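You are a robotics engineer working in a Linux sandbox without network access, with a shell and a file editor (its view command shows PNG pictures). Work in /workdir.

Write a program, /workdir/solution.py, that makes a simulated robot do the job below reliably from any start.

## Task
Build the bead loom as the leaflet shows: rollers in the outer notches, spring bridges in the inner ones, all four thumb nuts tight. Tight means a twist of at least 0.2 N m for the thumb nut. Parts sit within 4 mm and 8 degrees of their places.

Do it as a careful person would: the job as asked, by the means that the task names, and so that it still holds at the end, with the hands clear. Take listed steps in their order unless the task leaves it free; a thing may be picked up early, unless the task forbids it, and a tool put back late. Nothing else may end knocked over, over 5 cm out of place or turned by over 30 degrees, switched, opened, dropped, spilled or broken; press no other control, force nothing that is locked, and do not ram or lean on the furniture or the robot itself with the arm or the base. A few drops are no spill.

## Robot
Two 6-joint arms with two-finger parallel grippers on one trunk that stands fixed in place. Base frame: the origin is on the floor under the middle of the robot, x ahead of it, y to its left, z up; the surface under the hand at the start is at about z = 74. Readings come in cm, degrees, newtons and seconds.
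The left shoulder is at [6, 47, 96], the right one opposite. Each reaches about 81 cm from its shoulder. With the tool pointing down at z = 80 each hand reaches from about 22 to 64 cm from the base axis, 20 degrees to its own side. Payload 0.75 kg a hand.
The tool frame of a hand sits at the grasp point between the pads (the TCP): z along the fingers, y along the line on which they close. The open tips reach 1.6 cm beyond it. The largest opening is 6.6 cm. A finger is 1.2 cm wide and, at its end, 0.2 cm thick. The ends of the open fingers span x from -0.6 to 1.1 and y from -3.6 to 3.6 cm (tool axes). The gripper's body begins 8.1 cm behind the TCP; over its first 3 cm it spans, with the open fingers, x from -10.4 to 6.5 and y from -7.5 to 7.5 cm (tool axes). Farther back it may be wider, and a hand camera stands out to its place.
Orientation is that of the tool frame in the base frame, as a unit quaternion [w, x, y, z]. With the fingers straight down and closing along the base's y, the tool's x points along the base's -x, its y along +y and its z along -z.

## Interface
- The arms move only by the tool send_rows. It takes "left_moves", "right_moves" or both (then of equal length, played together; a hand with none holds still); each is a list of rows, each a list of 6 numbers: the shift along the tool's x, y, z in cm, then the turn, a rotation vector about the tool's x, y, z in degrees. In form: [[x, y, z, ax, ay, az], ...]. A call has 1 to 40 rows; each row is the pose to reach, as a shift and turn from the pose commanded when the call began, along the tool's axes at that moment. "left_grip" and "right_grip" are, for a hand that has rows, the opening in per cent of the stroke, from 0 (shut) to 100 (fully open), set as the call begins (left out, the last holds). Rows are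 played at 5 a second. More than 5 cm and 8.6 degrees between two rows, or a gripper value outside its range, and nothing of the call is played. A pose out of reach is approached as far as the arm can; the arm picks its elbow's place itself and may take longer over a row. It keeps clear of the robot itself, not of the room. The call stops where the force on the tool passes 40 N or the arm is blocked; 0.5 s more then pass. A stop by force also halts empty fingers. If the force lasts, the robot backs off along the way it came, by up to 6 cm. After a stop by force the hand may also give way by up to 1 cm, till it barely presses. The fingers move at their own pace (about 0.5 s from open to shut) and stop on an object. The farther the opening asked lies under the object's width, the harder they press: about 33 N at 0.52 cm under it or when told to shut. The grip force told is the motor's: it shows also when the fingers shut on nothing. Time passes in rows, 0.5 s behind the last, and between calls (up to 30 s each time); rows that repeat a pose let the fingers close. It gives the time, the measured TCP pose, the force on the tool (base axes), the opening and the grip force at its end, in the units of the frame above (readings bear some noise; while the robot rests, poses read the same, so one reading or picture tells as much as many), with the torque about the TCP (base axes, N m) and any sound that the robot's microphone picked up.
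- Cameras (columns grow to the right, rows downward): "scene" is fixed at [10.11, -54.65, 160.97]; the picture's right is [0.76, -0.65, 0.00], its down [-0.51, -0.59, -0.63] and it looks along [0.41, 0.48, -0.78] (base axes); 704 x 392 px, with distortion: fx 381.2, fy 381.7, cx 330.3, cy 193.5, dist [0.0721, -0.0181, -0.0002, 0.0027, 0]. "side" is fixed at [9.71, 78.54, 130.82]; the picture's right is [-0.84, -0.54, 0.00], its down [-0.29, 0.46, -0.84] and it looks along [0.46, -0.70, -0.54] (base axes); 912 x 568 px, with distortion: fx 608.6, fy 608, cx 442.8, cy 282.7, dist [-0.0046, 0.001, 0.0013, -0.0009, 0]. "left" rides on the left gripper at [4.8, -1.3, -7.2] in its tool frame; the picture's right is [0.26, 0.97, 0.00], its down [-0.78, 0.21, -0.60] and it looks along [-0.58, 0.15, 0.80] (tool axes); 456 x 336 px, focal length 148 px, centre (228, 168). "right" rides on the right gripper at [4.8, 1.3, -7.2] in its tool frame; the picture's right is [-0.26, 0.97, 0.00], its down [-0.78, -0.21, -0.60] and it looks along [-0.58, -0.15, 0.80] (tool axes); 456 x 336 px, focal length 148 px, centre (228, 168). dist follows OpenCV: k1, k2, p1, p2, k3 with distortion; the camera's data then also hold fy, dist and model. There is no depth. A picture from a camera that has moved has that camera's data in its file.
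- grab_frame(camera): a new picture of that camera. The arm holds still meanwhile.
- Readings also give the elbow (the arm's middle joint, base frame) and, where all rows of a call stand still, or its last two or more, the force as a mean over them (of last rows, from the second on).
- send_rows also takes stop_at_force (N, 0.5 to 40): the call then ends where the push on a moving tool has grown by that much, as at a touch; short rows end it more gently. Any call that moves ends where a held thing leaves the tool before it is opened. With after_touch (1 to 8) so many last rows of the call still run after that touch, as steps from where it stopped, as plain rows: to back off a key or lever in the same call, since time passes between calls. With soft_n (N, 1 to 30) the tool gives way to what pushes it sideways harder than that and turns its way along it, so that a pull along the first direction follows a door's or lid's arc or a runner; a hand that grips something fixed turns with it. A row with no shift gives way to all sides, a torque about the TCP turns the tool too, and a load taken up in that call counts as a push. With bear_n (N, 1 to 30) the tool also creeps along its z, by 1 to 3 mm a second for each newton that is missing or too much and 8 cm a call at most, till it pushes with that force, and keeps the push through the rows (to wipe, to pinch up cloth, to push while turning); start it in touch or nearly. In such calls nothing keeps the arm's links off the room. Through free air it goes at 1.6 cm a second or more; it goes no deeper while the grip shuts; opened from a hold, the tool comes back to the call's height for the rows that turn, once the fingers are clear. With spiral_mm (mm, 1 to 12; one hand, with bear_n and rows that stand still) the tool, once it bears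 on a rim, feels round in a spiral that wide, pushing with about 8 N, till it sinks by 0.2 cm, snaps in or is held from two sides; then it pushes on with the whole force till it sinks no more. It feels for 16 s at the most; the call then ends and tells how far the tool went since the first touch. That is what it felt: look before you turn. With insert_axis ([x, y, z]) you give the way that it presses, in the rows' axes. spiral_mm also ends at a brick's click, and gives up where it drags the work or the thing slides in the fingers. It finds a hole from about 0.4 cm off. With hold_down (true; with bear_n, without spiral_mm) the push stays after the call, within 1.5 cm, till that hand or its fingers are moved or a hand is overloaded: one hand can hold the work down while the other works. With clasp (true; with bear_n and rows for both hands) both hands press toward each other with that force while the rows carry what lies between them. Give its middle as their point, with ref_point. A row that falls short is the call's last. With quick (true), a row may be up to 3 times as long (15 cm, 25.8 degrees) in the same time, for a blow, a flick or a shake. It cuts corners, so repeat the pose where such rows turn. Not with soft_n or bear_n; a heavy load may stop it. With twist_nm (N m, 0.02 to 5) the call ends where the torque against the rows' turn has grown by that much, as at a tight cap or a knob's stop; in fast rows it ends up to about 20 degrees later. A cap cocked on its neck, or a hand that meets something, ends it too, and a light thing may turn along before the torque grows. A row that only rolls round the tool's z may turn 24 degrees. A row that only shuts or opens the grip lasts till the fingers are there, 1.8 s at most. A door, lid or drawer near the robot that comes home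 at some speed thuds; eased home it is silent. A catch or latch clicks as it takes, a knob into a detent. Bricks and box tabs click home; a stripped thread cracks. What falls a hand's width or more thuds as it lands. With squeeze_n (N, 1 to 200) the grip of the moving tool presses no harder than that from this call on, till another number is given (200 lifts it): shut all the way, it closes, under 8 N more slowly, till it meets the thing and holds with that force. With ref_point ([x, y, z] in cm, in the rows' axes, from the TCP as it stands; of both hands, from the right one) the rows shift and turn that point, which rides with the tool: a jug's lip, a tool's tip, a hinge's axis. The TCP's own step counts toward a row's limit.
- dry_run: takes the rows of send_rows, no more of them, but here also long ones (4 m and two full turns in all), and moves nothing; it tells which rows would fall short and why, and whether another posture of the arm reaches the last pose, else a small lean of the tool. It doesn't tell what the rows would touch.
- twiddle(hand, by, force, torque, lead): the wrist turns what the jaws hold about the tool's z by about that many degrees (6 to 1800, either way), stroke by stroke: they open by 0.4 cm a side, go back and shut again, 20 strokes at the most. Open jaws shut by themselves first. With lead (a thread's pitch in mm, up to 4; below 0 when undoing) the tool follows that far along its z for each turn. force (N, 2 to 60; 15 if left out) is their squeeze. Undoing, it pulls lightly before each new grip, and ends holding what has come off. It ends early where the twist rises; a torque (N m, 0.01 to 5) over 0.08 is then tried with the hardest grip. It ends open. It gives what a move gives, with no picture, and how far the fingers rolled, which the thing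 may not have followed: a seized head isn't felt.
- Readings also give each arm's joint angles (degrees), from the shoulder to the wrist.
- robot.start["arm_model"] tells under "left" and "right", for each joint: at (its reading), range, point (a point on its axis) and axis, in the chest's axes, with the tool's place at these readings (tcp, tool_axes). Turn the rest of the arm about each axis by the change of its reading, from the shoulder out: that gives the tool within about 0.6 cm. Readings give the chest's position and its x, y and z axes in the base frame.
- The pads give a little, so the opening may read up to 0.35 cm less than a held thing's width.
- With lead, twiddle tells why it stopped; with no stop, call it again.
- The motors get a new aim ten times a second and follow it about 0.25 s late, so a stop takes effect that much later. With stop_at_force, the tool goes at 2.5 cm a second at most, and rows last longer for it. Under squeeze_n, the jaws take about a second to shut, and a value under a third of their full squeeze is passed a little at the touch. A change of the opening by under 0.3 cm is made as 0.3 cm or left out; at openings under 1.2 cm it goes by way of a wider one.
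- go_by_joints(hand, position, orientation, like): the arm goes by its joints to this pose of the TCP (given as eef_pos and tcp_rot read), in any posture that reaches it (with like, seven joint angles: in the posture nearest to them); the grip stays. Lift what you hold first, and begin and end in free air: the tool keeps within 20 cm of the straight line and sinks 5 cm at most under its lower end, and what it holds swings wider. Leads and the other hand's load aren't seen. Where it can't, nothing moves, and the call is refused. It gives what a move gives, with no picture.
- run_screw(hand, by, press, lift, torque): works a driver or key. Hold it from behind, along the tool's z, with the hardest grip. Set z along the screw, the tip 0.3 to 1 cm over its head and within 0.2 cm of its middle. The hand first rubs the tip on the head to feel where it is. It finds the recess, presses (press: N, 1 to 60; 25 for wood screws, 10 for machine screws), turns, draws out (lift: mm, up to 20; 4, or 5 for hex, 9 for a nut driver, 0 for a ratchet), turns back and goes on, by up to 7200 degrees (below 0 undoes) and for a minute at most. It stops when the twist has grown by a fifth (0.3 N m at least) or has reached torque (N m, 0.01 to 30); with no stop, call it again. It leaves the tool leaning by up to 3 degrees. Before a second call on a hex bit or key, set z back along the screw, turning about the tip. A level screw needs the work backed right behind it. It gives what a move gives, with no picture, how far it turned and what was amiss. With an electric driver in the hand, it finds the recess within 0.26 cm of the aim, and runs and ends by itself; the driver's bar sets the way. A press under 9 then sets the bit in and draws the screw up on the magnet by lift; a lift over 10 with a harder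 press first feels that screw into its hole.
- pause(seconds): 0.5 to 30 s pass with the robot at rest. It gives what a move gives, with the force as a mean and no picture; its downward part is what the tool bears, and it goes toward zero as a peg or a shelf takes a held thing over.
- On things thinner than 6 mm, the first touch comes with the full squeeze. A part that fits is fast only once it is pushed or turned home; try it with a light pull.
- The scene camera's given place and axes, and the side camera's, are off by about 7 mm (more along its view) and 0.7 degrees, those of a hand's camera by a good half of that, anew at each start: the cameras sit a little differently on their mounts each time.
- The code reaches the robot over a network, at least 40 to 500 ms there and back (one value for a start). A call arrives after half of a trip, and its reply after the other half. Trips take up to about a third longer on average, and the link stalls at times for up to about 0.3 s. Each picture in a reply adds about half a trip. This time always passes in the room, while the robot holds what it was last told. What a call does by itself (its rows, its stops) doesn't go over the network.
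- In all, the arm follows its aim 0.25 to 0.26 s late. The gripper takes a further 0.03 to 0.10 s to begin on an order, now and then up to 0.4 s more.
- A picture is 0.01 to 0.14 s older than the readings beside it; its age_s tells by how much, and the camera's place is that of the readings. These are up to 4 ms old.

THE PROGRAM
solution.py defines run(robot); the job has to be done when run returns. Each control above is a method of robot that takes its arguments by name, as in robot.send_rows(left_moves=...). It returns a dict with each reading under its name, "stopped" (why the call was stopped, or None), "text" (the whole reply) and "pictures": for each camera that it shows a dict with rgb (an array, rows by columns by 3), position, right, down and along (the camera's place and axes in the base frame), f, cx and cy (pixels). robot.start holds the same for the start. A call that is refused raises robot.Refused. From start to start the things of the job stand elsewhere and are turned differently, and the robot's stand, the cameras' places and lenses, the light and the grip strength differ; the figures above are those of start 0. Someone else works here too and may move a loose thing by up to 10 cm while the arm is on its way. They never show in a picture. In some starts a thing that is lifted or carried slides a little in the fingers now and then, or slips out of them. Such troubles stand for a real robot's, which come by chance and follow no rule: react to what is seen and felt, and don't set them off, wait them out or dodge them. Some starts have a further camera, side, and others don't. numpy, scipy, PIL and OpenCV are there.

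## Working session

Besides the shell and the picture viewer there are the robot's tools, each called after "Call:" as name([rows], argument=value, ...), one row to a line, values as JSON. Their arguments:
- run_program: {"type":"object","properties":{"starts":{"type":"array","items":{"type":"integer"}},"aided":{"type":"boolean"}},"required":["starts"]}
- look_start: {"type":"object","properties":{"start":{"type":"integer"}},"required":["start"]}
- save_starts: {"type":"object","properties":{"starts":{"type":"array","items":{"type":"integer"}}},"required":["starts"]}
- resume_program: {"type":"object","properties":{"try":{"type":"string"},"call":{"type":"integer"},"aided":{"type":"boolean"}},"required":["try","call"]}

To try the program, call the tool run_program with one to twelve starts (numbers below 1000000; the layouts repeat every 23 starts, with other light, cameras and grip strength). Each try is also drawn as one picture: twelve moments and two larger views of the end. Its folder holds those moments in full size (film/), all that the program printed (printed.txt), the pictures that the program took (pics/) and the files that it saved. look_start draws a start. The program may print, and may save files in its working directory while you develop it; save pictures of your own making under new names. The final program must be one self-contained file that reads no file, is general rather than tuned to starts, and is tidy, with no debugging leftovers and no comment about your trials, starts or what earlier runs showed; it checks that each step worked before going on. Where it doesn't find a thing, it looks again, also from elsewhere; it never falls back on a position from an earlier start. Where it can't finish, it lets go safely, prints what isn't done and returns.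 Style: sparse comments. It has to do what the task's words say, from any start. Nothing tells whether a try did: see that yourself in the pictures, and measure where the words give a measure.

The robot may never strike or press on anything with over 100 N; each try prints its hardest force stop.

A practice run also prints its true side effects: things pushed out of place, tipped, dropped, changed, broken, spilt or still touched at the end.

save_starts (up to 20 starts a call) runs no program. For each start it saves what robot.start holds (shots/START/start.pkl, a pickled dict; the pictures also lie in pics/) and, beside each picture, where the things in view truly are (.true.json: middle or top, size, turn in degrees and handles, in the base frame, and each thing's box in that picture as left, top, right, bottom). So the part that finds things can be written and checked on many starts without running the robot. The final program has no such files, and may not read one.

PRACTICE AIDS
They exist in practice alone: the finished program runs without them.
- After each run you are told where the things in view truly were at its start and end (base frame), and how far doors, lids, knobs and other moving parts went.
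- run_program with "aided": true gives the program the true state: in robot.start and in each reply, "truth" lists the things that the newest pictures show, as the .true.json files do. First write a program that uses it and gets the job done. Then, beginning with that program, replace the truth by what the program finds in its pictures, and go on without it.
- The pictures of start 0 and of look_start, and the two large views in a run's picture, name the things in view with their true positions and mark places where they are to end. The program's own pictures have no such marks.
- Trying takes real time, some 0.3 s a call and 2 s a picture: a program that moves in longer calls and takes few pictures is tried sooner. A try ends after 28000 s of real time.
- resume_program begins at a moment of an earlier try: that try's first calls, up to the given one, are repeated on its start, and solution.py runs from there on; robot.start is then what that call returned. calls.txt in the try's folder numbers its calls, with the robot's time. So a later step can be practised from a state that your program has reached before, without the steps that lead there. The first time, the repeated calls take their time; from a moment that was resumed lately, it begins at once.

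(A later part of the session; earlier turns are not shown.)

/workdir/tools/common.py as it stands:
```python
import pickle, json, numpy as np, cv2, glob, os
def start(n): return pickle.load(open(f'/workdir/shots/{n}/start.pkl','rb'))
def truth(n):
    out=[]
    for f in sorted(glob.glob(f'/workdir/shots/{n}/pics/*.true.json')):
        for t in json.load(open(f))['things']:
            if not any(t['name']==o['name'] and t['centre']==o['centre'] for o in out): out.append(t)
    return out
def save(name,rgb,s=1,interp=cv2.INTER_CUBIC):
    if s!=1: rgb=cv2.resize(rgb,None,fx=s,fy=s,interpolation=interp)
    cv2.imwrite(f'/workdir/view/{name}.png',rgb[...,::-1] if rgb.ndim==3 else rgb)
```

View /workdir/view/scenes0.png

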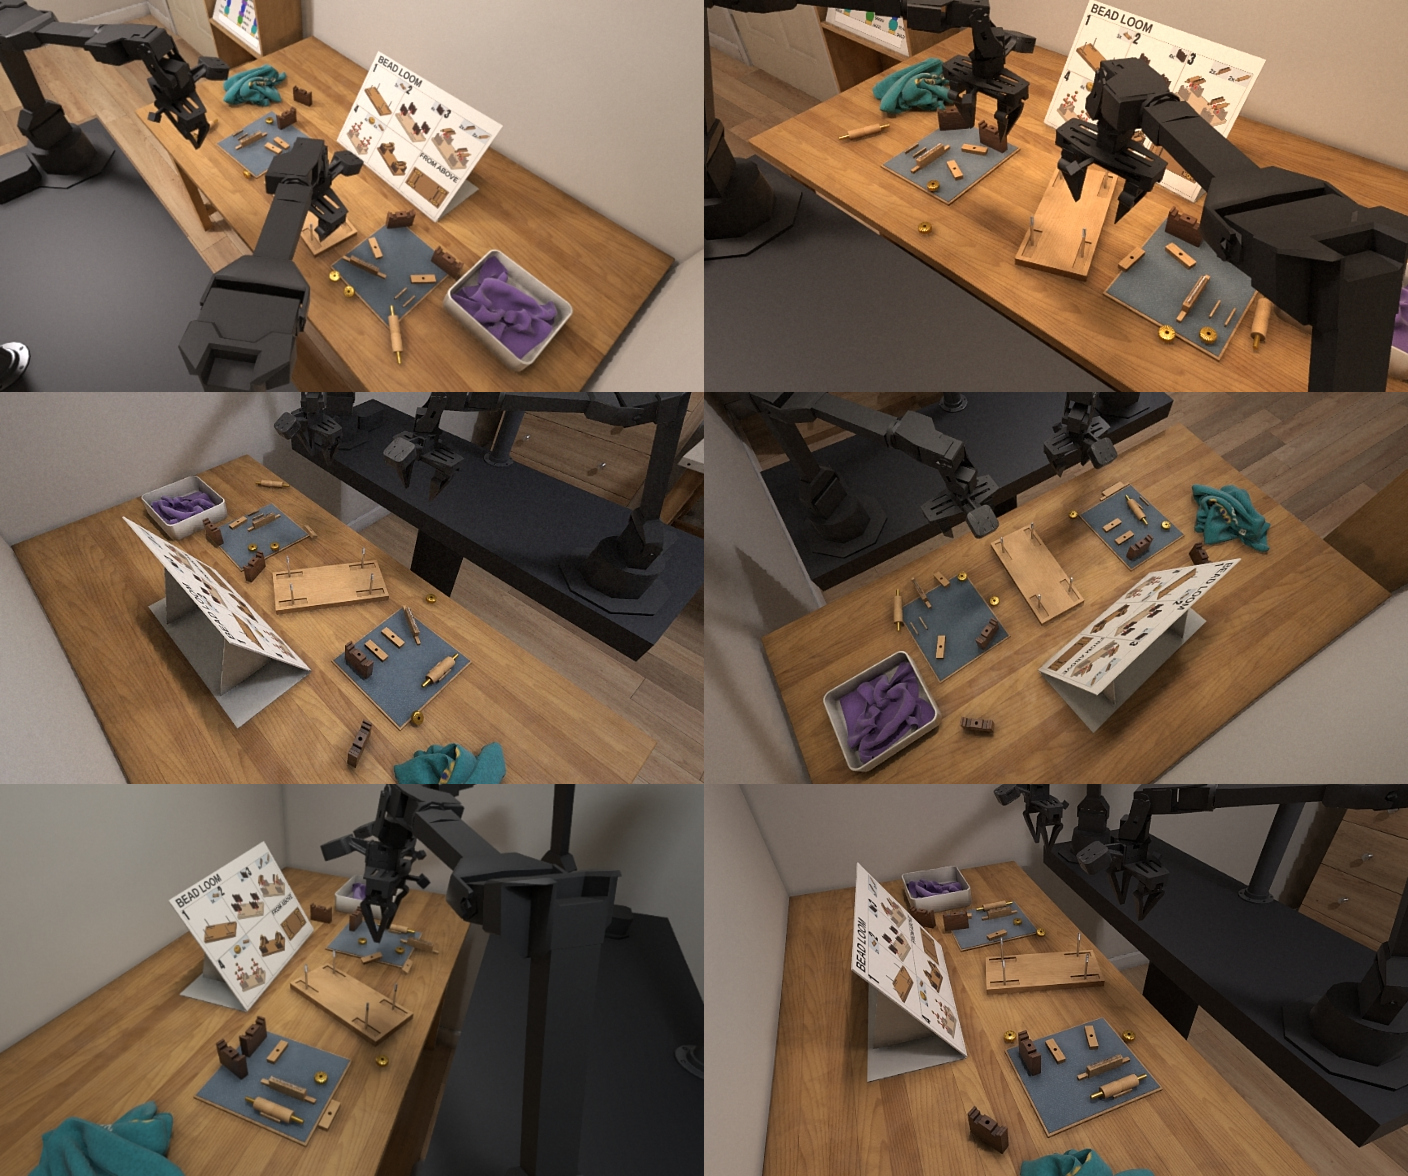

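Call:
look_start(start=6)

```text
clock: 0.0
left_eef_pos: [34.38, 7.85, 101.44]
left_tcp_rot: [-0.004, 0.003, 1.0, 0.007]
left_wrist_force: [0.2, 0.3, 0.2]
left_wrist_torque: [0.0, 0.02, 0.0]
left_opening: 6.59
left_gripper_force: 0.0
left_joint angles: [54.1, 26.5, 0.0, 61.1, 0.0, 93.4, 53.8]
left_elbow: [17.0, 31.8, 120.21]
right_eef_pos: [36.53, -20.1, 99.13]
right_tcp_rot: [-0.005, -0.002, 1.0, -0.006]
right_wrist_force: [0.2, 0.0, 0.4]
right_wrist_torque: [0.0, 0.02, 0.01]
right_opening: 6.59
right_gripper_force: 0.1
right_joint angles: [41.4, 10.8, 0.0, 89.2, -0.1, 80.9, 41.2]
right_elbow: [14.59, -39.4, 124.3]
chest position: [-0.02, 0.01, 96.01]
chest axes: [[1.0, 0.0, 0.0], [0.0, 1.0, 0.0], [0.0, 0.0, 1.0]]
pictures: runs/003_start6/pics/000_scene.png, runs/003_start6/pics/000_right.png, runs/003_start6/pics/000_left.png, runs/003_start6/pics/000_side.png
```

```bash
cd /workdir/tools; python3 -c "
from common import *
import collections
for n in range(23):
    T=truth(n)
    s=f'{n}: '
    for nm in ['loom cheek','warp roller','spring bridge','clamp bar','thumb nut']:
        s+=' | '+nm.split()[1]+' '+' '.join(f\"({t['centre'][0]:.0f},{t['centre'][1]:.0f}{'' if t['tilt']<4 or nm=='warp roller' else ' t%d'%t['tilt']})\" for t in sorted(T,key=lambda t:t['centre'][1]) if t['name']==nm)
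    print(s)
print(set((t['name'],tuple(t['size'])) for n in range(32) for t in truth(n)))
"
```

```text
0:  | cheek (63,-39) (64,-23) (65,30) (78,37) | roller (42,-42) (43,45) | bridge (48,-26) (52,30) | bar (56,-38) (54,-24) (55,23) (58,23) | nut (41,-23 t7) (42,19 t90) (62,35)
1:  | cheek (57,-26) (57,-15) (57,32) (57,45) | roller (47,-33) (42,60) | bridge (44,-23) (44,40) | bar (52,-17) (46,-10) (45,33) (53,34) | nut (36,-23 t7) (29,26) (38,33)
2:  | cheek (64,-37) (63,-18) (62,22) (74,35) | roller (35,-49) (50,35) | bridge (49,-33) (44,22) | bar (55,-38) (41,-21 t30) (56,22) (51,22) | nut (58,-26) (34,20) (61,38 t44)
3:  | cheek (69,-43) (52,-30) (53,18) (65,30) | roller (32,-46) (42,27) | bridge (31,-39 t7) (31,27 t90) | bar (48,-42) (30,-33 t12) (42,18) (47,18) | nut (44,-24) (32,11) (51,31)
4:  | cheek (69,-36) (57,-36) (57,22) (57,29) | roller (44,-38) (44,35) | bridge (35,-32 t6) (44,30) | bar (36,-20 t27) (46,-20 t15) (51,22) (35,31) | nut (40,-26) (31,15) (40,25)
5:  | cheek (67,-38) (58,-32) (58,24) (70,36) | roller (44,-38) (45,36) | bridge (44,-33) (45,31) | bar (56,-37) (49,-22) (44,23) (52,24) | nut (37,-19 t28) (59,16) (36,25)
6:  | cheek (64,-42) (64,-31) (62,17) (69,29 t90) | roller (42,-46) (31,38) | bridge (56,-42) (50,25) | bar (58,-31) (53,-31) (56,17) (52,30) | nut (50,-25 t7) (33,10) (52,20)
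7:  | cheek (69,-49 t95) (64,-32) (62,12) (76,23) | roller (47,-48) (54,24) | bridge (54,-42) (40,16) | bar (56,-35) (51,-35) (56,12) (51,12) | nut (40,-29) (57,5) (45,15)
8:  | cheek (70,-33 t90) (64,-21) (72,39) (66,40) | roller (50,-32) (44,41) | bridge (51,-28) (45,36) | bar (58,-20) (53,-20) (47,29) (55,37) | nut (49,-16) (46,20) (41,30)
9:  | cheek (58,-32) (58,-21) (57,28) (68,35) | roller (44,-38) (53,35) | bridge (44,-33) (44,30) | bar (42,-27) (51,-22) (35,24) (45,24) | nut (36,-31 t7) (34,17) (40,22)
10:  | cheek (56,-34) (54,-24) (54,29) (59,41 t90) | roller (42,-33) (45,42) | bridge (39,-26) (40,35) | bar (48,-21) (38,-19) (46,27) (38,31) | nut (30,-18) (33,25) (30,32 t6)
11:  | cheek (70,-28) (57,-16) (57,32) (74,44) | roller (44,-28) (29,51) | bridge (43,-22) (44,40) | bar (53,-23) (54,-11) (46,32) (55,41) | nut (36,-32 t7) (29,22) (43,45)
12:  | cheek (65,-39) (57,-25) (57,22) (73,33) | roller (44,-38) (44,35) | bridge (44,-33) (38,27) | bar (53,-26) (49,-19 t31) (52,24) (56,33) | nut (39,-20 t47) (44,16 t37) (36,37 t7)
13:  | cheek (65,-44) (59,-33) (59,19) (65,29) | roller (44,-57) (44,30) | bridge (44,-37) (44,25) | bar (38,-31) (54,-24 t20) (45,20) (36,25 t27) | nut (43,-23 t38) (45,11 t90) (52,20)
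14:  | cheek (58,-28) (58,-18) (58,35) (77,44) | roller (40,-29) (37,50) | bridge (46,-22) (44,40) | bar (47,-14) (51,-9 t14) (46,32) (50,35) | nut (42,-18) (35,24) (53,48 t44)
15:  | cheek (66,-36) (57,-23) (58,24) (57,36) | roller (44,-38) (47,44) | bridge (44,-33) (44,30) | bar (51,-25) (46,-25) (46,22) (49,24) | nut (40,-20) (51,16 t29) (36,25 t27)
16:  | cheek (71,-38) (58,-26) (59,22) (58,36) | roller (46,-39) (46,34) | bridge (46,-34) (46,29) | bar (47,-26) (52,-26) (53,22) (46,22) | nut (41,-24) (31,19) (42,24)
17:  | cheek (65,-38) (62,-25) (62,22) (70,35) | roller (41,-40) (50,35) | bridge (50,-33) (50,30) | bar (60,-32) (53,-23) (51,22) (57,26) | nut (43,-22) (59,13) (43,24)
18:  | cheek (72,-32) (62,-28) (64,30) (62,40) | roller (51,-34) (49,42) | bridge (43,-34 t6) (50,37) | bar (40,-23 t21) (50,-20) (52,29) (57,30) | nut (61,-17) (54,21) (46,31)
19:  | cheek (70,-38) (63,-22) (62,22) (72,36) | roller (50,-38) (50,35) | bridge (42,-33) (50,30) | bar (58,-25) (51,-25) (51,22) (56,24) | nut (52,-19 t7) (45,20) (45,25)
20:  | cheek (63,-32) (52,-23) (53,29) (54,38) | roller (46,-34) (38,53) | bridge (40,-28) (40,35) | bar (34,-34) (42,-14 t25) (31,26 t29) (43,30) | nut (33,-14 t90) (37,22) (36,29)
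21:  | cheek (62,-43) (52,-30) (53,18) (53,32) | roller (40,-43) (34,29) | bridge (40,-38) (41,25) | bar (46,-30) (41,-30) (48,18) (40,20) | nut (35,-26) (32,16 t48) (44,30)
22:  | cheek (58,-46) (57,-35) (57,23) (67,24) | roller (40,-52) (44,25) | bridge (40,-36) (55,31 t90) | bar (52,-38) (46,-35) (51,12) (47,14) | nut (36,-31 t37) (30,10) (42,14)
{('thumb nut', (2.6, 2.6, 1.4)), ('spring bridge', (1.2, 11.6, 2.9)), ('warp roller', (2.2, 12.0, 2.2)), ('loom cheek', (7.0, 1.8, 5.5)), ('loom base', (29.0, 13.4, 8.9)), ('clamp bar', (5.8, 1.8, 1.1))}
```

View /workdir/runs/003_start6/pics/000_scene.png

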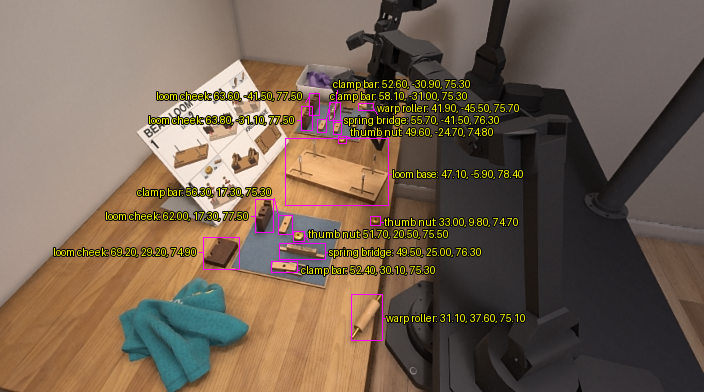

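```bash
cd /workdir/tools; cat >> common.py <<'E'
def proj(p,P):
    P=np.atleast_2d(np.asarray(P,float))-np.asarray(p['position'])
    x,y,z=P@p['right'],P@p['down'],P@p['along']
    x,y=x/z,y/z
    if 'dist' in p:
        k1,k2,p1,p2,k3=p['dist'];r=x*x+y*y;g=1+k1*r+k2*r*r+k3*r**3
        x,y=x*g+2*p1*x*y+p2*(r+2*x*x),y*g+p1*(r+2*y*y)+2*p2*x*y
    return np.stack([p['f']*x+p['cx'],p.get('fy',p['f'])*y+p['cy']],-1)
E
python3 -c "
from common import *
# best crops of each kind
for nm,R in [('loom cheek',5),('spring bridge',7),('thumb nut',2.5),('clamp bar',4),('warp roller',7)]:
    c=[]
    for n in range(32):
        d=start(n)
        for cam in ('side','scene'):
            p=d['pictures'][cam]
            for t in json.load(open(f'/workdir/shots/{n}/pics/000_{cam}.true.json'))['things']:
                if t['name']==nm:
                    s=p['f']/((np.array(t['centre'])-p['position'])@p['along']);c.append((s,n,cam,t))
    c.sort(key=lambda a:-a[0]);ims=[]
    for s,n,cam,t in c:
        p=start(n)['pictures'][cam];b=t['box'];u,v=(b[0]+b[2])/2,(b[1]+b[3])/2;r=int(R*s)
        if u-r<0 or v-r<0 or u+r>p['rgb'].shape[1] or v+r>p['rgb'].shape[0]: continue
        im=cv2.resize(p['rgb'][int(v-r):int(v+r),int(u-r):int(u+r)],(330,330),interpolation=cv2.INTER_CUBIC)
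        im=(255*(im/255.)**0.8).astype(np.uint8)
        cv2.putText(im,f'{n} t{t[\"tilt\"]} {s:.0f}px/cm',(3,14),0,.5,(255,255,0));ims.append(im)
        if len(ims)==8:break
    save(nm.split()[1],np.vstack([np.hstack(ims[:4]),np.hstack(ims[4:])]))
"
```

```text
(no output)
```

View /workdir/view/cheek.png

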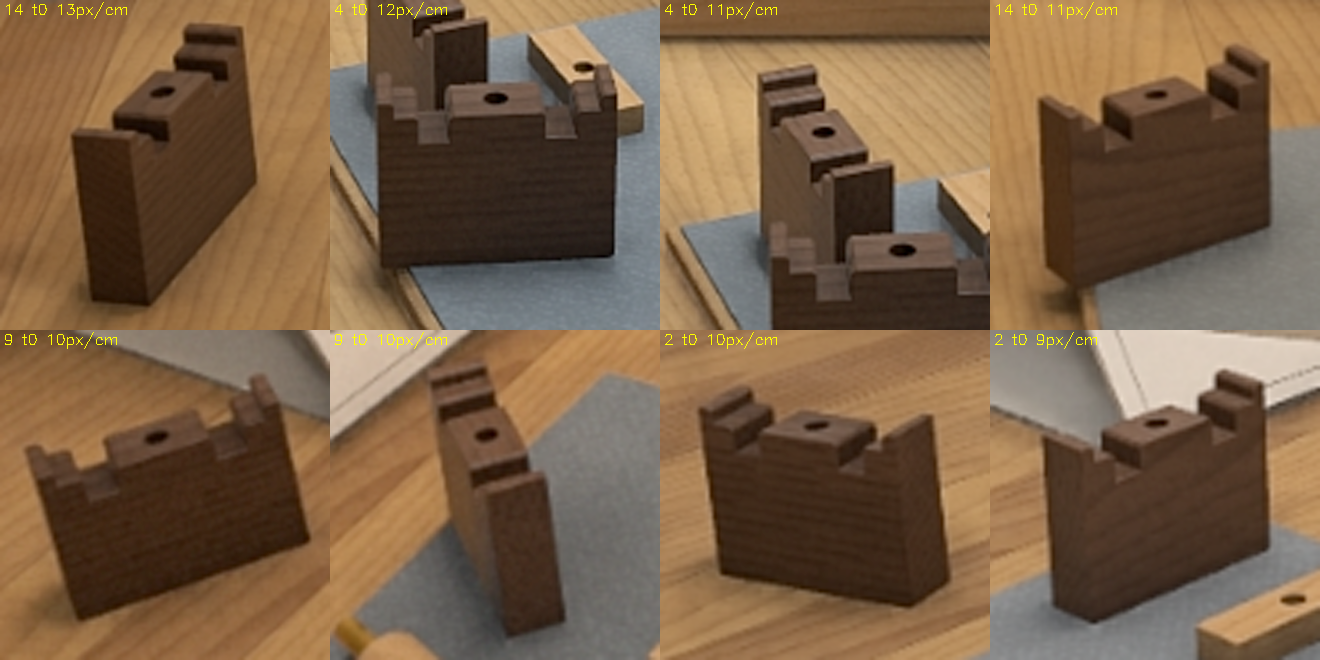

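View /workdir/view/bridge.png

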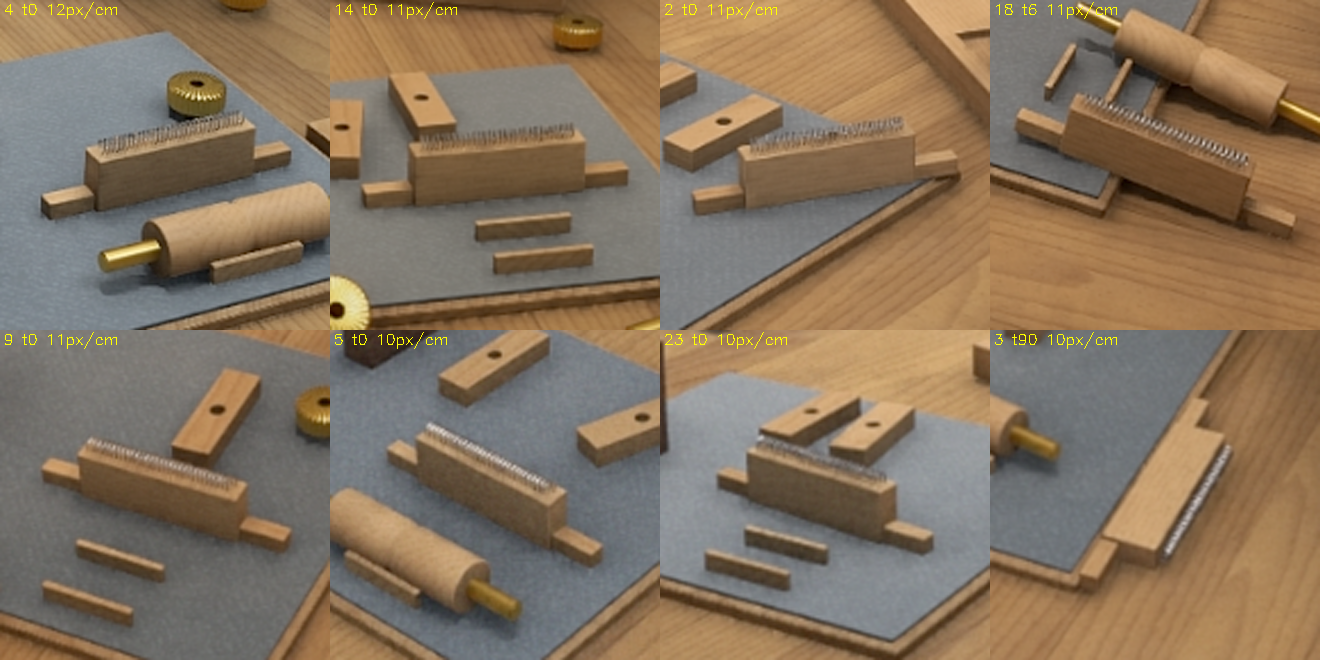

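View /workdir/view/nut.png

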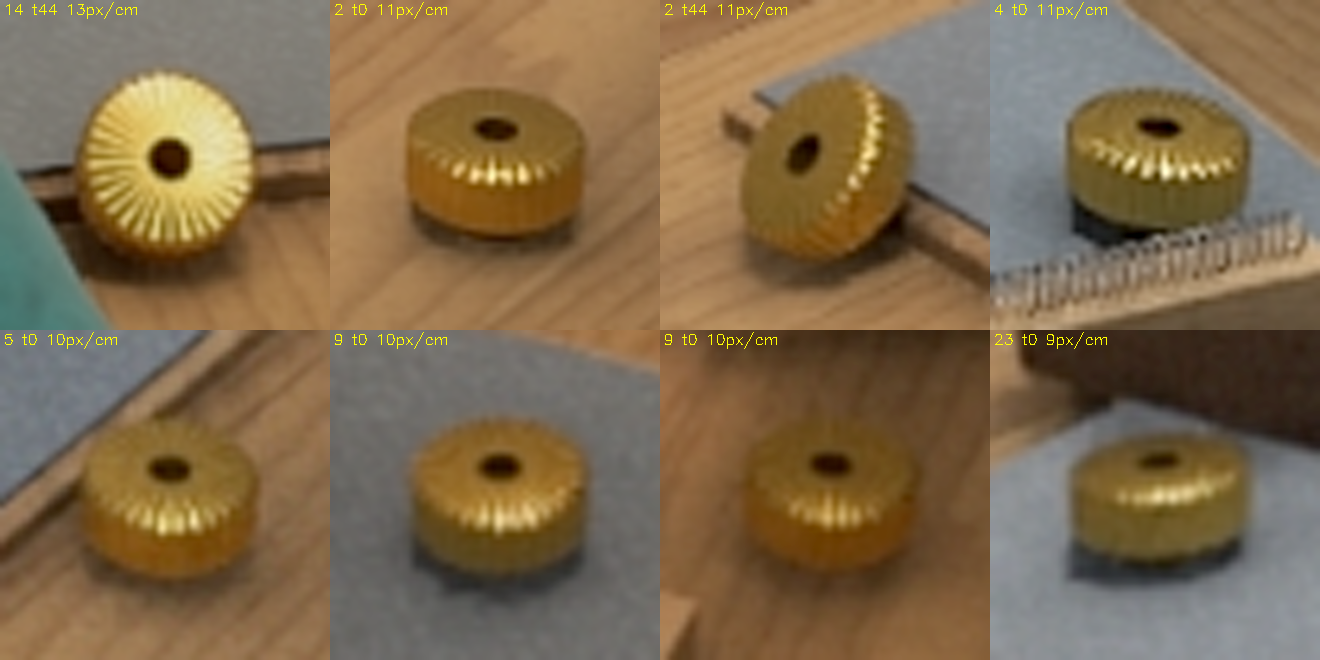

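```bash
cd /workdir; cat > solution.py <<'E'
import numpy as np, time, pickle
from scipy.spatial.transform import Rotation as Rot
np.set_printoptions(precision=2,suppress=True,linewidth=200)
def pose(r,h):
    q=r[h+'_tcp_rot']; return np.array(r[h+'_eef_pos'],float),Rot.from_quat([*q[1:],q[0]])
def down(yaw): return Rot.from_euler('z',yaw,degrees=True)*Rot.from_matrix(np.diag([-1.,1,-1]))
def run(robot):
    S={'r':robot.start}
    def move(h,p,R,hold=2,step=3,**k):
        p0,R0=pose(S['r'],h)
        d=R0.inv().apply(np.array(p)-p0); w=np.degrees((R0.inv()*R).as_rotvec())
        n=int(max(1,np.ceil(np.linalg.norm(d)/step),np.ceil(np.linalg.norm(w)/7)))
        rows=[list(np.r_[d,w]*(i+1)/n) for i in range(n)]; rows+=[rows[-1]]*hold
        t=time.time()
        r=S['r']=robot.send_rows(**{h+'_moves':rows},**k)
        p1,R1=pose(r,h)
        print(h,'to',np.array(p),'err',p1-p,np.degrees((R1*R.inv()).as_rotvec()),'F',r[h+'_wrist_force'],r['stopped'],list(r['pictures']),'dt %.1f'%(time.time()-t),r['clock'])
        return r
    log=[]
    def pic(h):
        t=time.time(); r=robot.grab_frame(camera=h); print('pic %.1f'%(time.time()-t)); log.append(r); return r
    r=move('right',[42,-30,95],down(0)); print(r['text']); print(r.keys())
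    for i in range(3): move('right',[42,-30,95],down(0))
    r=pic('right'); print(r['text'],r.keys())
    move('right',[45,-30,88],down(0)); pic('right')
    move('right',[52,-24,82],down(0)); pic('right')
    move('right',[52,-24,82],down(0),right_grip=30); pic('right')
    move('right',[52,-24,82],down(0),right_grip=0,hold=4); pic('right')
    move('right',[45,-30,95],down(0),right_grip=100)
    move('left',[42,0,92],down(0)); pic('left')
    move('left',[42,8,88],down(0)); pic('left')
    move('left',[44,30,92],down(0)); pic('left')
    move('left',[44,30,92],down(90)); pic('left')
    move('left',[44,30,92],down(0))
    move('left',[44,30,92],down(-90)); pic('left')
    pic('scene')
    print(robot.dry_run(left_moves=[[0,30,10,0,0,0]]))
    pickle.dump(log,open('log.pkl','wb'))
E
```

```text
(no output)
```

Call:
run_program(starts=[0], aided=true)

```text
start 0: the program ran to its end; ended at 42 s after 27 calls; force stops 0; side effects: none; picture: runs/004_start0/film.png
truly, at the start (base frame, cm): loom base middle [48.8, -2.4, 78.4], turned -98.0 degrees; warp roller middle [42.8, 45.1, 75.1], turned 106.0 degrees; spring bridge middle [51.5, 30.4, 76.3], turned 89.0 degrees; loom cheek middle [65.4, 29.9, 77.5], turned -178.0 degrees; clamp bar middle [58.2, 23.2, 75.3], turned -85.0 degrees; loom cheek middle [77.5, 36.8, 76.7], turned 108.0 degrees; clamp bar middle [54.7, 22.9, 75.3], turned 104.0 degrees; warp roller middle [41.5, -42.4, 75.6], turned -37.0 degrees; spring bridge middle [47.7, -26.1, 76.3], turned -159.0 degrees; loom cheek middle [64.0, -22.8, 77.5], turned -33.0 degrees; clamp bar middle [53.6, -24.1, 75.3], turned 66.0 degrees; loom cheek middle [63.1, -38.9, 77.5], turned -86.0 degrees; clamp bar middle [56.3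, -37.7, 75.3], turned -39.0 degrees; thumb nut middle [42.4, 19.2, 75.3], turned 95.0 degrees; thumb nut middle [61.5, 34.6, 75.5], turned 115.0 degrees; thumb nut middle [40.6, -23.2, 74.8], turned -178.0 degrees
truly, at the end (base frame, cm): loom base middle [48.8, -2.4, 78.4], turned -98.0 degrees; warp roller middle [42.8, 45.1, 75.1], turned 106.0 degrees; spring bridge middle [51.5, 30.4, 76.3], turned 89.0 degrees; loom cheek middle [65.4, 29.9, 77.5], turned -178.0 degrees; clamp bar middle [58.2, 23.2, 75.3], turned -85.0 degrees; loom cheek middle [77.5, 36.8, 76.7], turned 108.0 degrees; clamp bar middle [54.7, 22.9, 75.3], turned 104.0 degrees; warp roller middle [41.5, -42.4, 75.6], turned -37.0 degrees; spring bridge middle [47.7, -26.1, 76.3], turned -159.0 degrees; loom cheek middle [64.0, -22.8, 77.5], turned -33.0 degrees; clamp bar middle [53.6, -24.1, 75.3], turned 66.0 degrees; loom cheek middle [63.1, -38.9, 77.5], turned -86.0 degrees; clamp bar middle [56.3, -37.7, 75.3], turned -39.0 degrees; thumb nut middle [42.4, 19.2, 75.3], turned 95.0 degrees; thumb nut middle [61.5, 34.6, 75.5], turned 115.0 degrees; thumb nut middle [40.6, -23.2, 74.8], turned -178.0 degrees
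pic 0.7
pic 0.7
{'stopped': None, 'text': 'left hand would fall short: row 1 (row 1: the arm is stretched; short by 11.6 cm and 0.0 degrees; no clear posture reaches the last pose from here)', 'left hand would fall short': 'row 1 (row 1: the arm is stretched; short by 11.6 cm and 0.0 degrees; no clear posture reaches the last pose from here)', 'truth': [{'name': 'loom base', 'centre': [48.8, -2.4, 78.4], 'size': [29.0, 13.4, 8.9], 'yaw': -98.0, 'tilt': 0, 'foot_top_z': [74.0, 82.9]}, {'name': 'warp roller', 'centre': [42.8, 45.1, 75.1], 'size': [2.2, 12.0, 2.2], 'yaw': 106.0, 'tilt': 1, 'foot_top_z': [74.0, 76.2]}, {'name': 'spring bridge', 'centre': [51.5, 30.4, 76.3], 'size': [1.2, 11.6, 2.9], 'yaw': 89.0, 'tilt': 0, 'foot_top_z': [74.8, 77.7]}, {'name': 'loom cheek', 'centre': [65.4, 29.9, 77.5], 'size': [7.0, 1.8, 5.5], 'yaw': -178.0, 'tilt': 0, 'foot_top_z': [74.8, 80.3]}, {'name': 'clamp bar', 'centre': [58.2, 23.2, 75.3], 'size': [5.8, 1.8, 1.1], 'yaw': -85.0, 'tilt': 0, 'foot_top_z': [74.8, 75.9]}, {'name': 'loom cheek', 'centre': [77.5, 36.8, 76.7], 'size': [7.0, 1.8, 5.5], 'yaw': 108.0, 'tilt': 0, 'foot_top_z': [74.0, 79.5]}, {'name': 'clamp bar', 'centre': [54.7, 22.9, 75.3], 'size': [5.8, 1.8, 1.1], 'yaw': 104.0, 'tilt': 0, 'foot_top_z': [74.8, 75.9]}, {'name': 'warp roller', 'centre': [41.5, -42.4, 75.6], 'size': [2.2, 12.0, 2.2], 'yaw': -37.0, 'tilt': 10, 'foot_top_z': [73.6, 77.6]}, {'name': 'spring bridge', 'centre': [47.7, -26.1, 76.3], 'size': [1.2, 11.6, 2.9], 'yaw': -159.0, 'tilt': 0, 'foot_top_z': [74.8, 77.7]}, {'name': 'loom cheek', 'centre': [64.0, -22.8, 77.5], 'size': [7.0, 1.8, 5.5], 'yaw': -33.0, 'tilt': 0, 'foot_top_z': [74.8, 80.3]}, {'name': 'clamp bar', 'centre': [53.6, -24.1, 75.3], 'size': [5.8, 1.8, 1.1], 'yaw': 66.0, 'tilt': 0, 'foot_top_z':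 [74.8, 75.9]}, {'name': 'loom cheek', 'centre': [63.1, -38.9, 77.5], 'size': [7.0, 1.8, 5.5], 'yaw': -86.0, 'tilt': 0, 'foot_top_z': [74.8, 80.3]}, {'name': 'clamp bar', 'centre': [56.3, -37.7, 75.3], 'size': [5.8, 1.8, 1.1], 'yaw': -39.0, 'tilt': 0, 'foot_top_z': [74.8, 75.9]}, {'name': 'thumb nut', 'centre': [42.4, 19.2, 75.3], 'size': [2.6, 2.6, 1.4], 'yaw': 95.0, 'tilt': 90, 'foot_top_z': [73.7, 76.8]}, {'name': 'thumb nut', 'centre': [61.5, 34.6, 75.5], 'size': [2.6, 2.6, 1.4], 'yaw': 115.0, 'tilt': 0, 'foot_top_z': [74.8, 76.2]}, {'name': 'thumb nut', 'centre': [40.6, -23.2, 74.8], 'size': [2.6, 2.6, 1.4], 'yaw': -178.0, 'tilt': 7, 'foot_top_z': [73.9, 75.6]}], 'pictures': {}}
```

```bash
cd /workdir; ls runs/004_start0 runs/004_start0/pics; cat runs/004_start0/printed.txt | cut -c1-400; cat runs/004_start0/calls.txt | cut -c1-200 | head
```

```text
runs/004_start0:
calls.txt
film
film.png
log.pkl
pics
printed.txt
solution.py

runs/004_start0/pics:
000_left.json
000_left.png
000_right.json
000_right.png
000_scene.json
000_scene.png
000_side.json
000_side.png
006_right.json
006_right.png
008_right.json
008_right.png
011_right.json
011_right.png
013_right.json
013_right.png
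015_right.json
015_right.png
019_left.json
019_left.png
022_left.json
022_left.png
024_left.json
024_left.png
027_left.json
027_left.png
031_left.json
031_left.png
032_scene.json
032_scene.png
right to [ 42 -30  95] err [0.03 0.1  0.03] [0.11 0.   0.  ] F [2.4, 1.6, 1.8] None [] dt 1.1 1.9
clock: 1.9
left_eef_pos: [27.49, 8.89, 106.65]
left_tcp_rot: [-0.003, 0.002, 1.0, 0.007]
left_wrist_force: [-0.7, 1.3, -1.8]
left_mean force: [-0.31, 0.99, -1.0]
left_wrist_torque: [-0.01, -0.04, 0.03]
left_opening: 6.6
left_gripper_force: 0.1
left_joint angles: [60.6, 16.6, 0.0, 66.5, 0.0, 97.8, 60.4]
left_elbow: [12.99, 34.5, 123.0]
right_eef_pos: [42.03, -29.9, 95.03]
right_tcp_rot: [0.0, 0.0, 1.0, 0.001]
right_wrist_force: [2.4, 1.6, 1.8]
right_mean force: [2.63, 1.29, 1.31]
right_wrist_torque: [-0.07, 0.07, 0.02]
right_opening: 6.6
right_gripper_force: 0.1
right_joint angles: [25.3, 10.7, 0.0, 97.6, 0.1, 71.8, 25.2]
right_elbow: [16.3, -42.09, 124.39]
right joints allow a turn about the tool's z of: [150.0, -200.0]
chest position: [-0.01, 0.0, 95.99]
chest axes: [[1.0, 0.0, 0.0], [0.0, 1.0, 0.0], [0.0, 0.0, 1.0]]
dict_keys(['stopped', 'text', 'clock', 'left_eef_pos', 'left_tcp_rot', 'left_wrist_force', 'left_mean force', 'left_wrist_torque', 'left_opening', 'left_gripper_force', 'left_joint angles', 'left_elbow', 'right_eef_pos', 'right_tcp_rot', 'right_wrist_force', 'right_mean force', 'right_wrist_torque', 'right_opening', 'right_gripper_force', 'right_joint angles', 'right_elbow', "right joints allow a 
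right to [ 42 -30  95] err [-0.02  0.08 -0.01] [0.11 0.11 0.11] F [2.6, 1.3, 1.3] None [] dt 0.8 3.4
right to [ 42 -30  95] err [ 0.06 -0.02 -0.02] [0.11 0.11 0.11] F [1.6, 1.6, 0.7] None [] dt 0.8 4.9
right to [ 42 -30  95] err [-0.02 -0.04 -0.16] [ 0.    0.23 -0.34] F [3.5, 1.6, 1.5] None [] dt 0.8 6.4
pic 0.7
taken dict_keys(['stopped', 'text', 'taken', 'truth', 'pictures'])
right to [ 45 -30  88] err [-0.18  0.    0.4 ] [ 0.23 -0.46  0.23] F [-2.2, -0.6, 0.4] None [] dt 1.1 8.8
pic 0.5
right to [ 52 -24  82] err [-0.01 -0.22 -0.23] [-0.46  0.23  0.11] F [-6.2, -2.6, 0.2] None [] dt 1.3 11.5
pic 0.6
right to [ 52 -24  82] err [ 0.01 -0.21 -0.22] [-0.46  0.23 -0.34] F [-3.1, -1.9, 0.1] None [] dt 0.9 13.4
pic 0.5
right to [ 52 -24  82] err [ 0.    0.03 -0.1 ] [0.34 0.34 0.  ] F [-4.7, -2.7, 0.2] None [] dt 1.1 15.8
pic 0.7
right to [ 45 -30  95] err [ 0.13  0.37 -0.28] [ 0.34  0.   -0.11] F [5.8, 2.8, 0.1] None [] dt 1.4 18.8
left to [42  0 92] err [-1.14  0.9   0.68] [1.03 0.8  0.34] F [-1.4, 0.3, 0.8] None [] dt 1.6 21.3
pic 0.5
left to [42  8 88] err [ 0.18 -0.16 -0.91] [0.   0.23 0.  ] F [6.4, -6.4, -1.4] None [] dt 1.3 23.9
pic 0.6
left to [44 30 92] err [-0.06 -0.11  0.1 ] [-0.92  0.46 -0.11] F [5.6, -2.8, -0.2] None [] dt 1.7 27.4
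pic 0.4
left to [44 30 92] err [0.04 0.02 0.09] [-0.4  -0.57 -0.08] F [2.4, -1.2, -1.6] None [] dt 2.1 31.8
pic 0.6
left to [44 30 92] err [-0.19  0.11  0.16] [0.   0.   0.23] F [-2.0, 2.0, -2.0] None [] dt 2.1 36.2
left to [44 30 92] err [-0.1   0.08  0.22] [-0.08 -0.08 -0.16] F [-3.0, 1.7, -0.3] None [] dt 2.1 40.1
pic 0.7
pic 0.7
{'stopped': None, 'text': 'left hand would fall short: row 1 (row 1: the arm is stretched; short by 11.6 cm and 0.0 degrees; no clear posture reaches the last pose from here)', 'left hand would fall short': 'row 1 (row 1: the arm is stretched; short by 11.6 cm and 0.0 degrees; no clear posture reaches the last pose from here)', 'truth': [{'name': 'loom base', 'centre': [48.8, -2.4, 78.4], 'size': 
1 1.9 s send_rows
2 3.4 s send_rows
3 4.9 s send_rows
4 6.4 s send_rows
5 6.8 s grab_frame
6 8.8 s send_rows
7 9.2 s grab_frame
8 11.5 s send_rows
9 11.8 s grab_frame
10 13.4 s send_rows
```

```bash
cd /workdir/tools; python3 -c "
from common import *
fs=sorted(glob.glob('/workdir/runs/004_start0/pics/0[0-3]*_[lr]*.png'))[2:]
ims=[cv2.imread(f)[...,::-1] for f in fs];print(fs)
save('a',np.vstack([np.hstack(ims[i:i+3]) for i in (0,3,6)]))
save('b',ims[3],2.5)
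"
```

```text
['/workdir/runs/004_start0/pics/006_right.png', '/workdir/runs/004_start0/pics/008_right.png', '/workdir/runs/004_start0/pics/011_right.png', '/workdir/runs/004_start0/pics/013_right.png', '/workdir/runs/004_start0/pics/015_right.png', '/workdir/runs/004_start0/pics/019_left.png', '/workdir/runs/004_start0/pics/022_left.png', '/workdir/runs/004_start0/pics/024_left.png', '/workdir/runs/004_start0/pics/027_left.png', '/workdir/runs/004_start0/pics/031_left.png']
```

View /workdir/view/a.png

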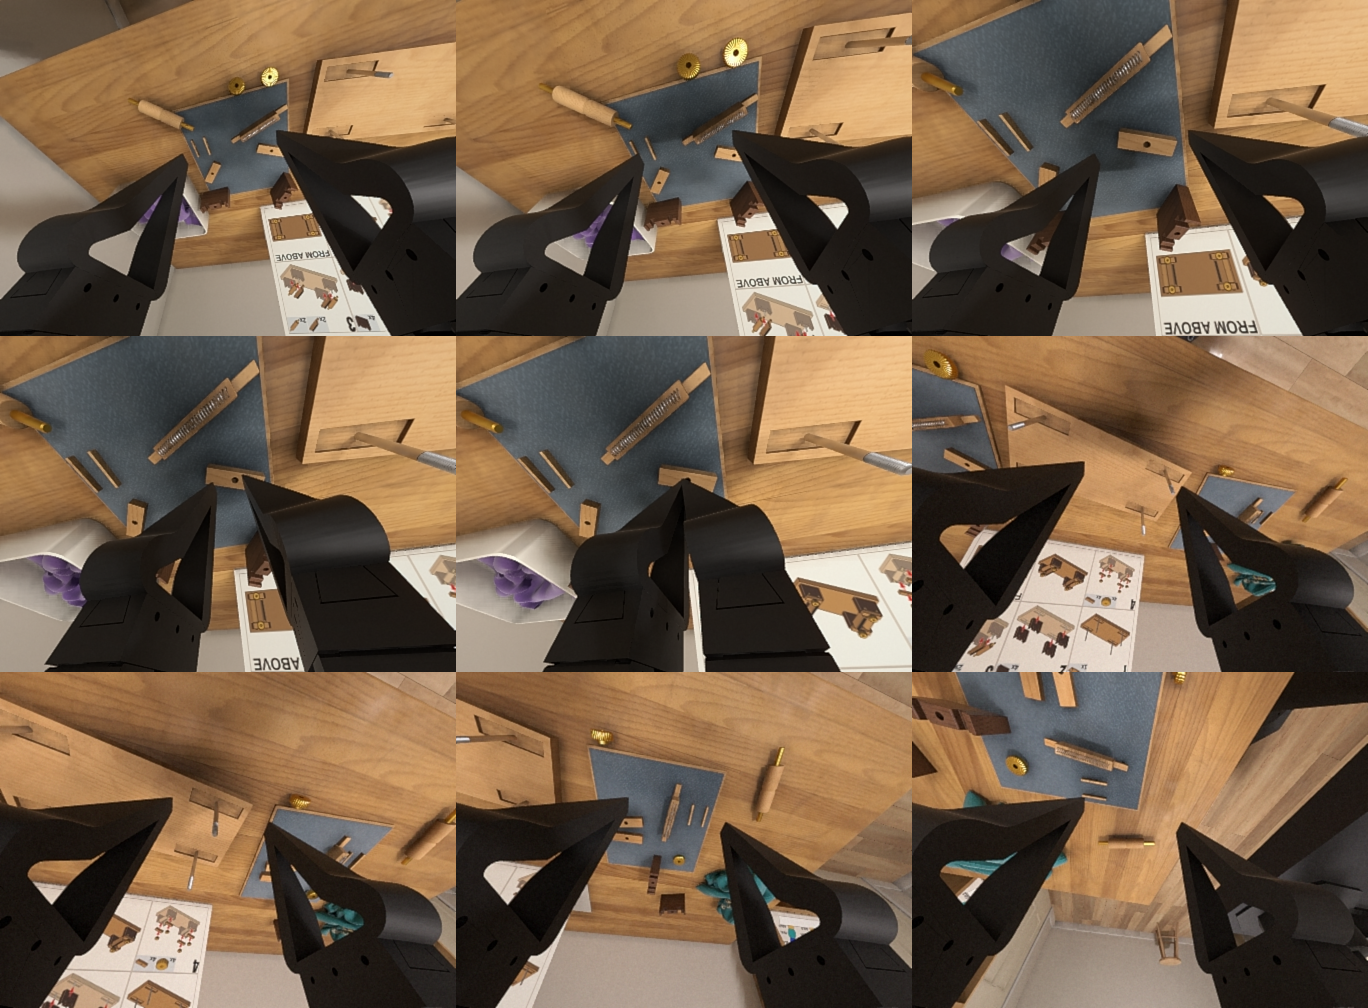

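```bash
cd /workdir/tools; python3 -c "
from common import *
ims=[start(n)['pictures']['left' if n%2 else 'right']['rgb'][:230] for n in range(3,18)]
save('a',np.vstack([np.hstack(ims[i:i+3]) for i in range(0,15,3)]))
c=[]
for n in range(32):
    p=start(n)['pictures']['side']
    for t in json.load(open(f'/workdir/shots/{n}/pics/000_side.true.json'))['things']:
        if t['name']=='loom base': c.append((p['f']/((np.array(t['centre'])-p['position'])@p['along']),n,t['box']))
c.sort(reverse=True);print(c[:6])
ims=[]
for s,n,b in c[:4]:
    im=start(n)['pictures']['side']['rgb'][max(0,b[1]):b[3],max(0,b[0]):b[2]]
    ims.append(cv2.resize(im,(700,480),interpolation=cv2.INTER_CUBIC))
save('b',np.vstack([np.hstack(ims[:2]),np.hstack(ims[2:])]))
"; lscpu | grep -E 'Model name|Flags' | cut -c1-1500; python3 -c "
import numpy as np,time
a=np.random.rand(4096,288).astype('f');b=np.random.rand(288,64).astype('f')
t=time.time()
for i in range(200): a@b
print(200*4096*288*64*2/(time.time()-t)/1e9,'GF')"; ldconfig -p | grep -iE 'osmesa|egl|libGL'; df -h /workdir | tail -1
```

```text
[(np.float64(8.426270607875097), 2, [432, 275, 634, 432]), (np.float64(8.345155994564108), 4, [321, 289, 583, 394]), (np.float64(8.32297722100233), 18, [240, 276, 506, 433]), (np.float64(8.058074878559726), 9, [436, 201, 608, 373]), (np.float64(8.054831971647488), 5, [454, 238, 693, 407]), (np.float64(7.758465529612477), 14, [339, 268, 577, 371])]
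294.8767996121393 GF
/dev/vda        252G  1.6G   80G   2% /bash: lscpu: command not found
bash: ldconfig: command not found
```

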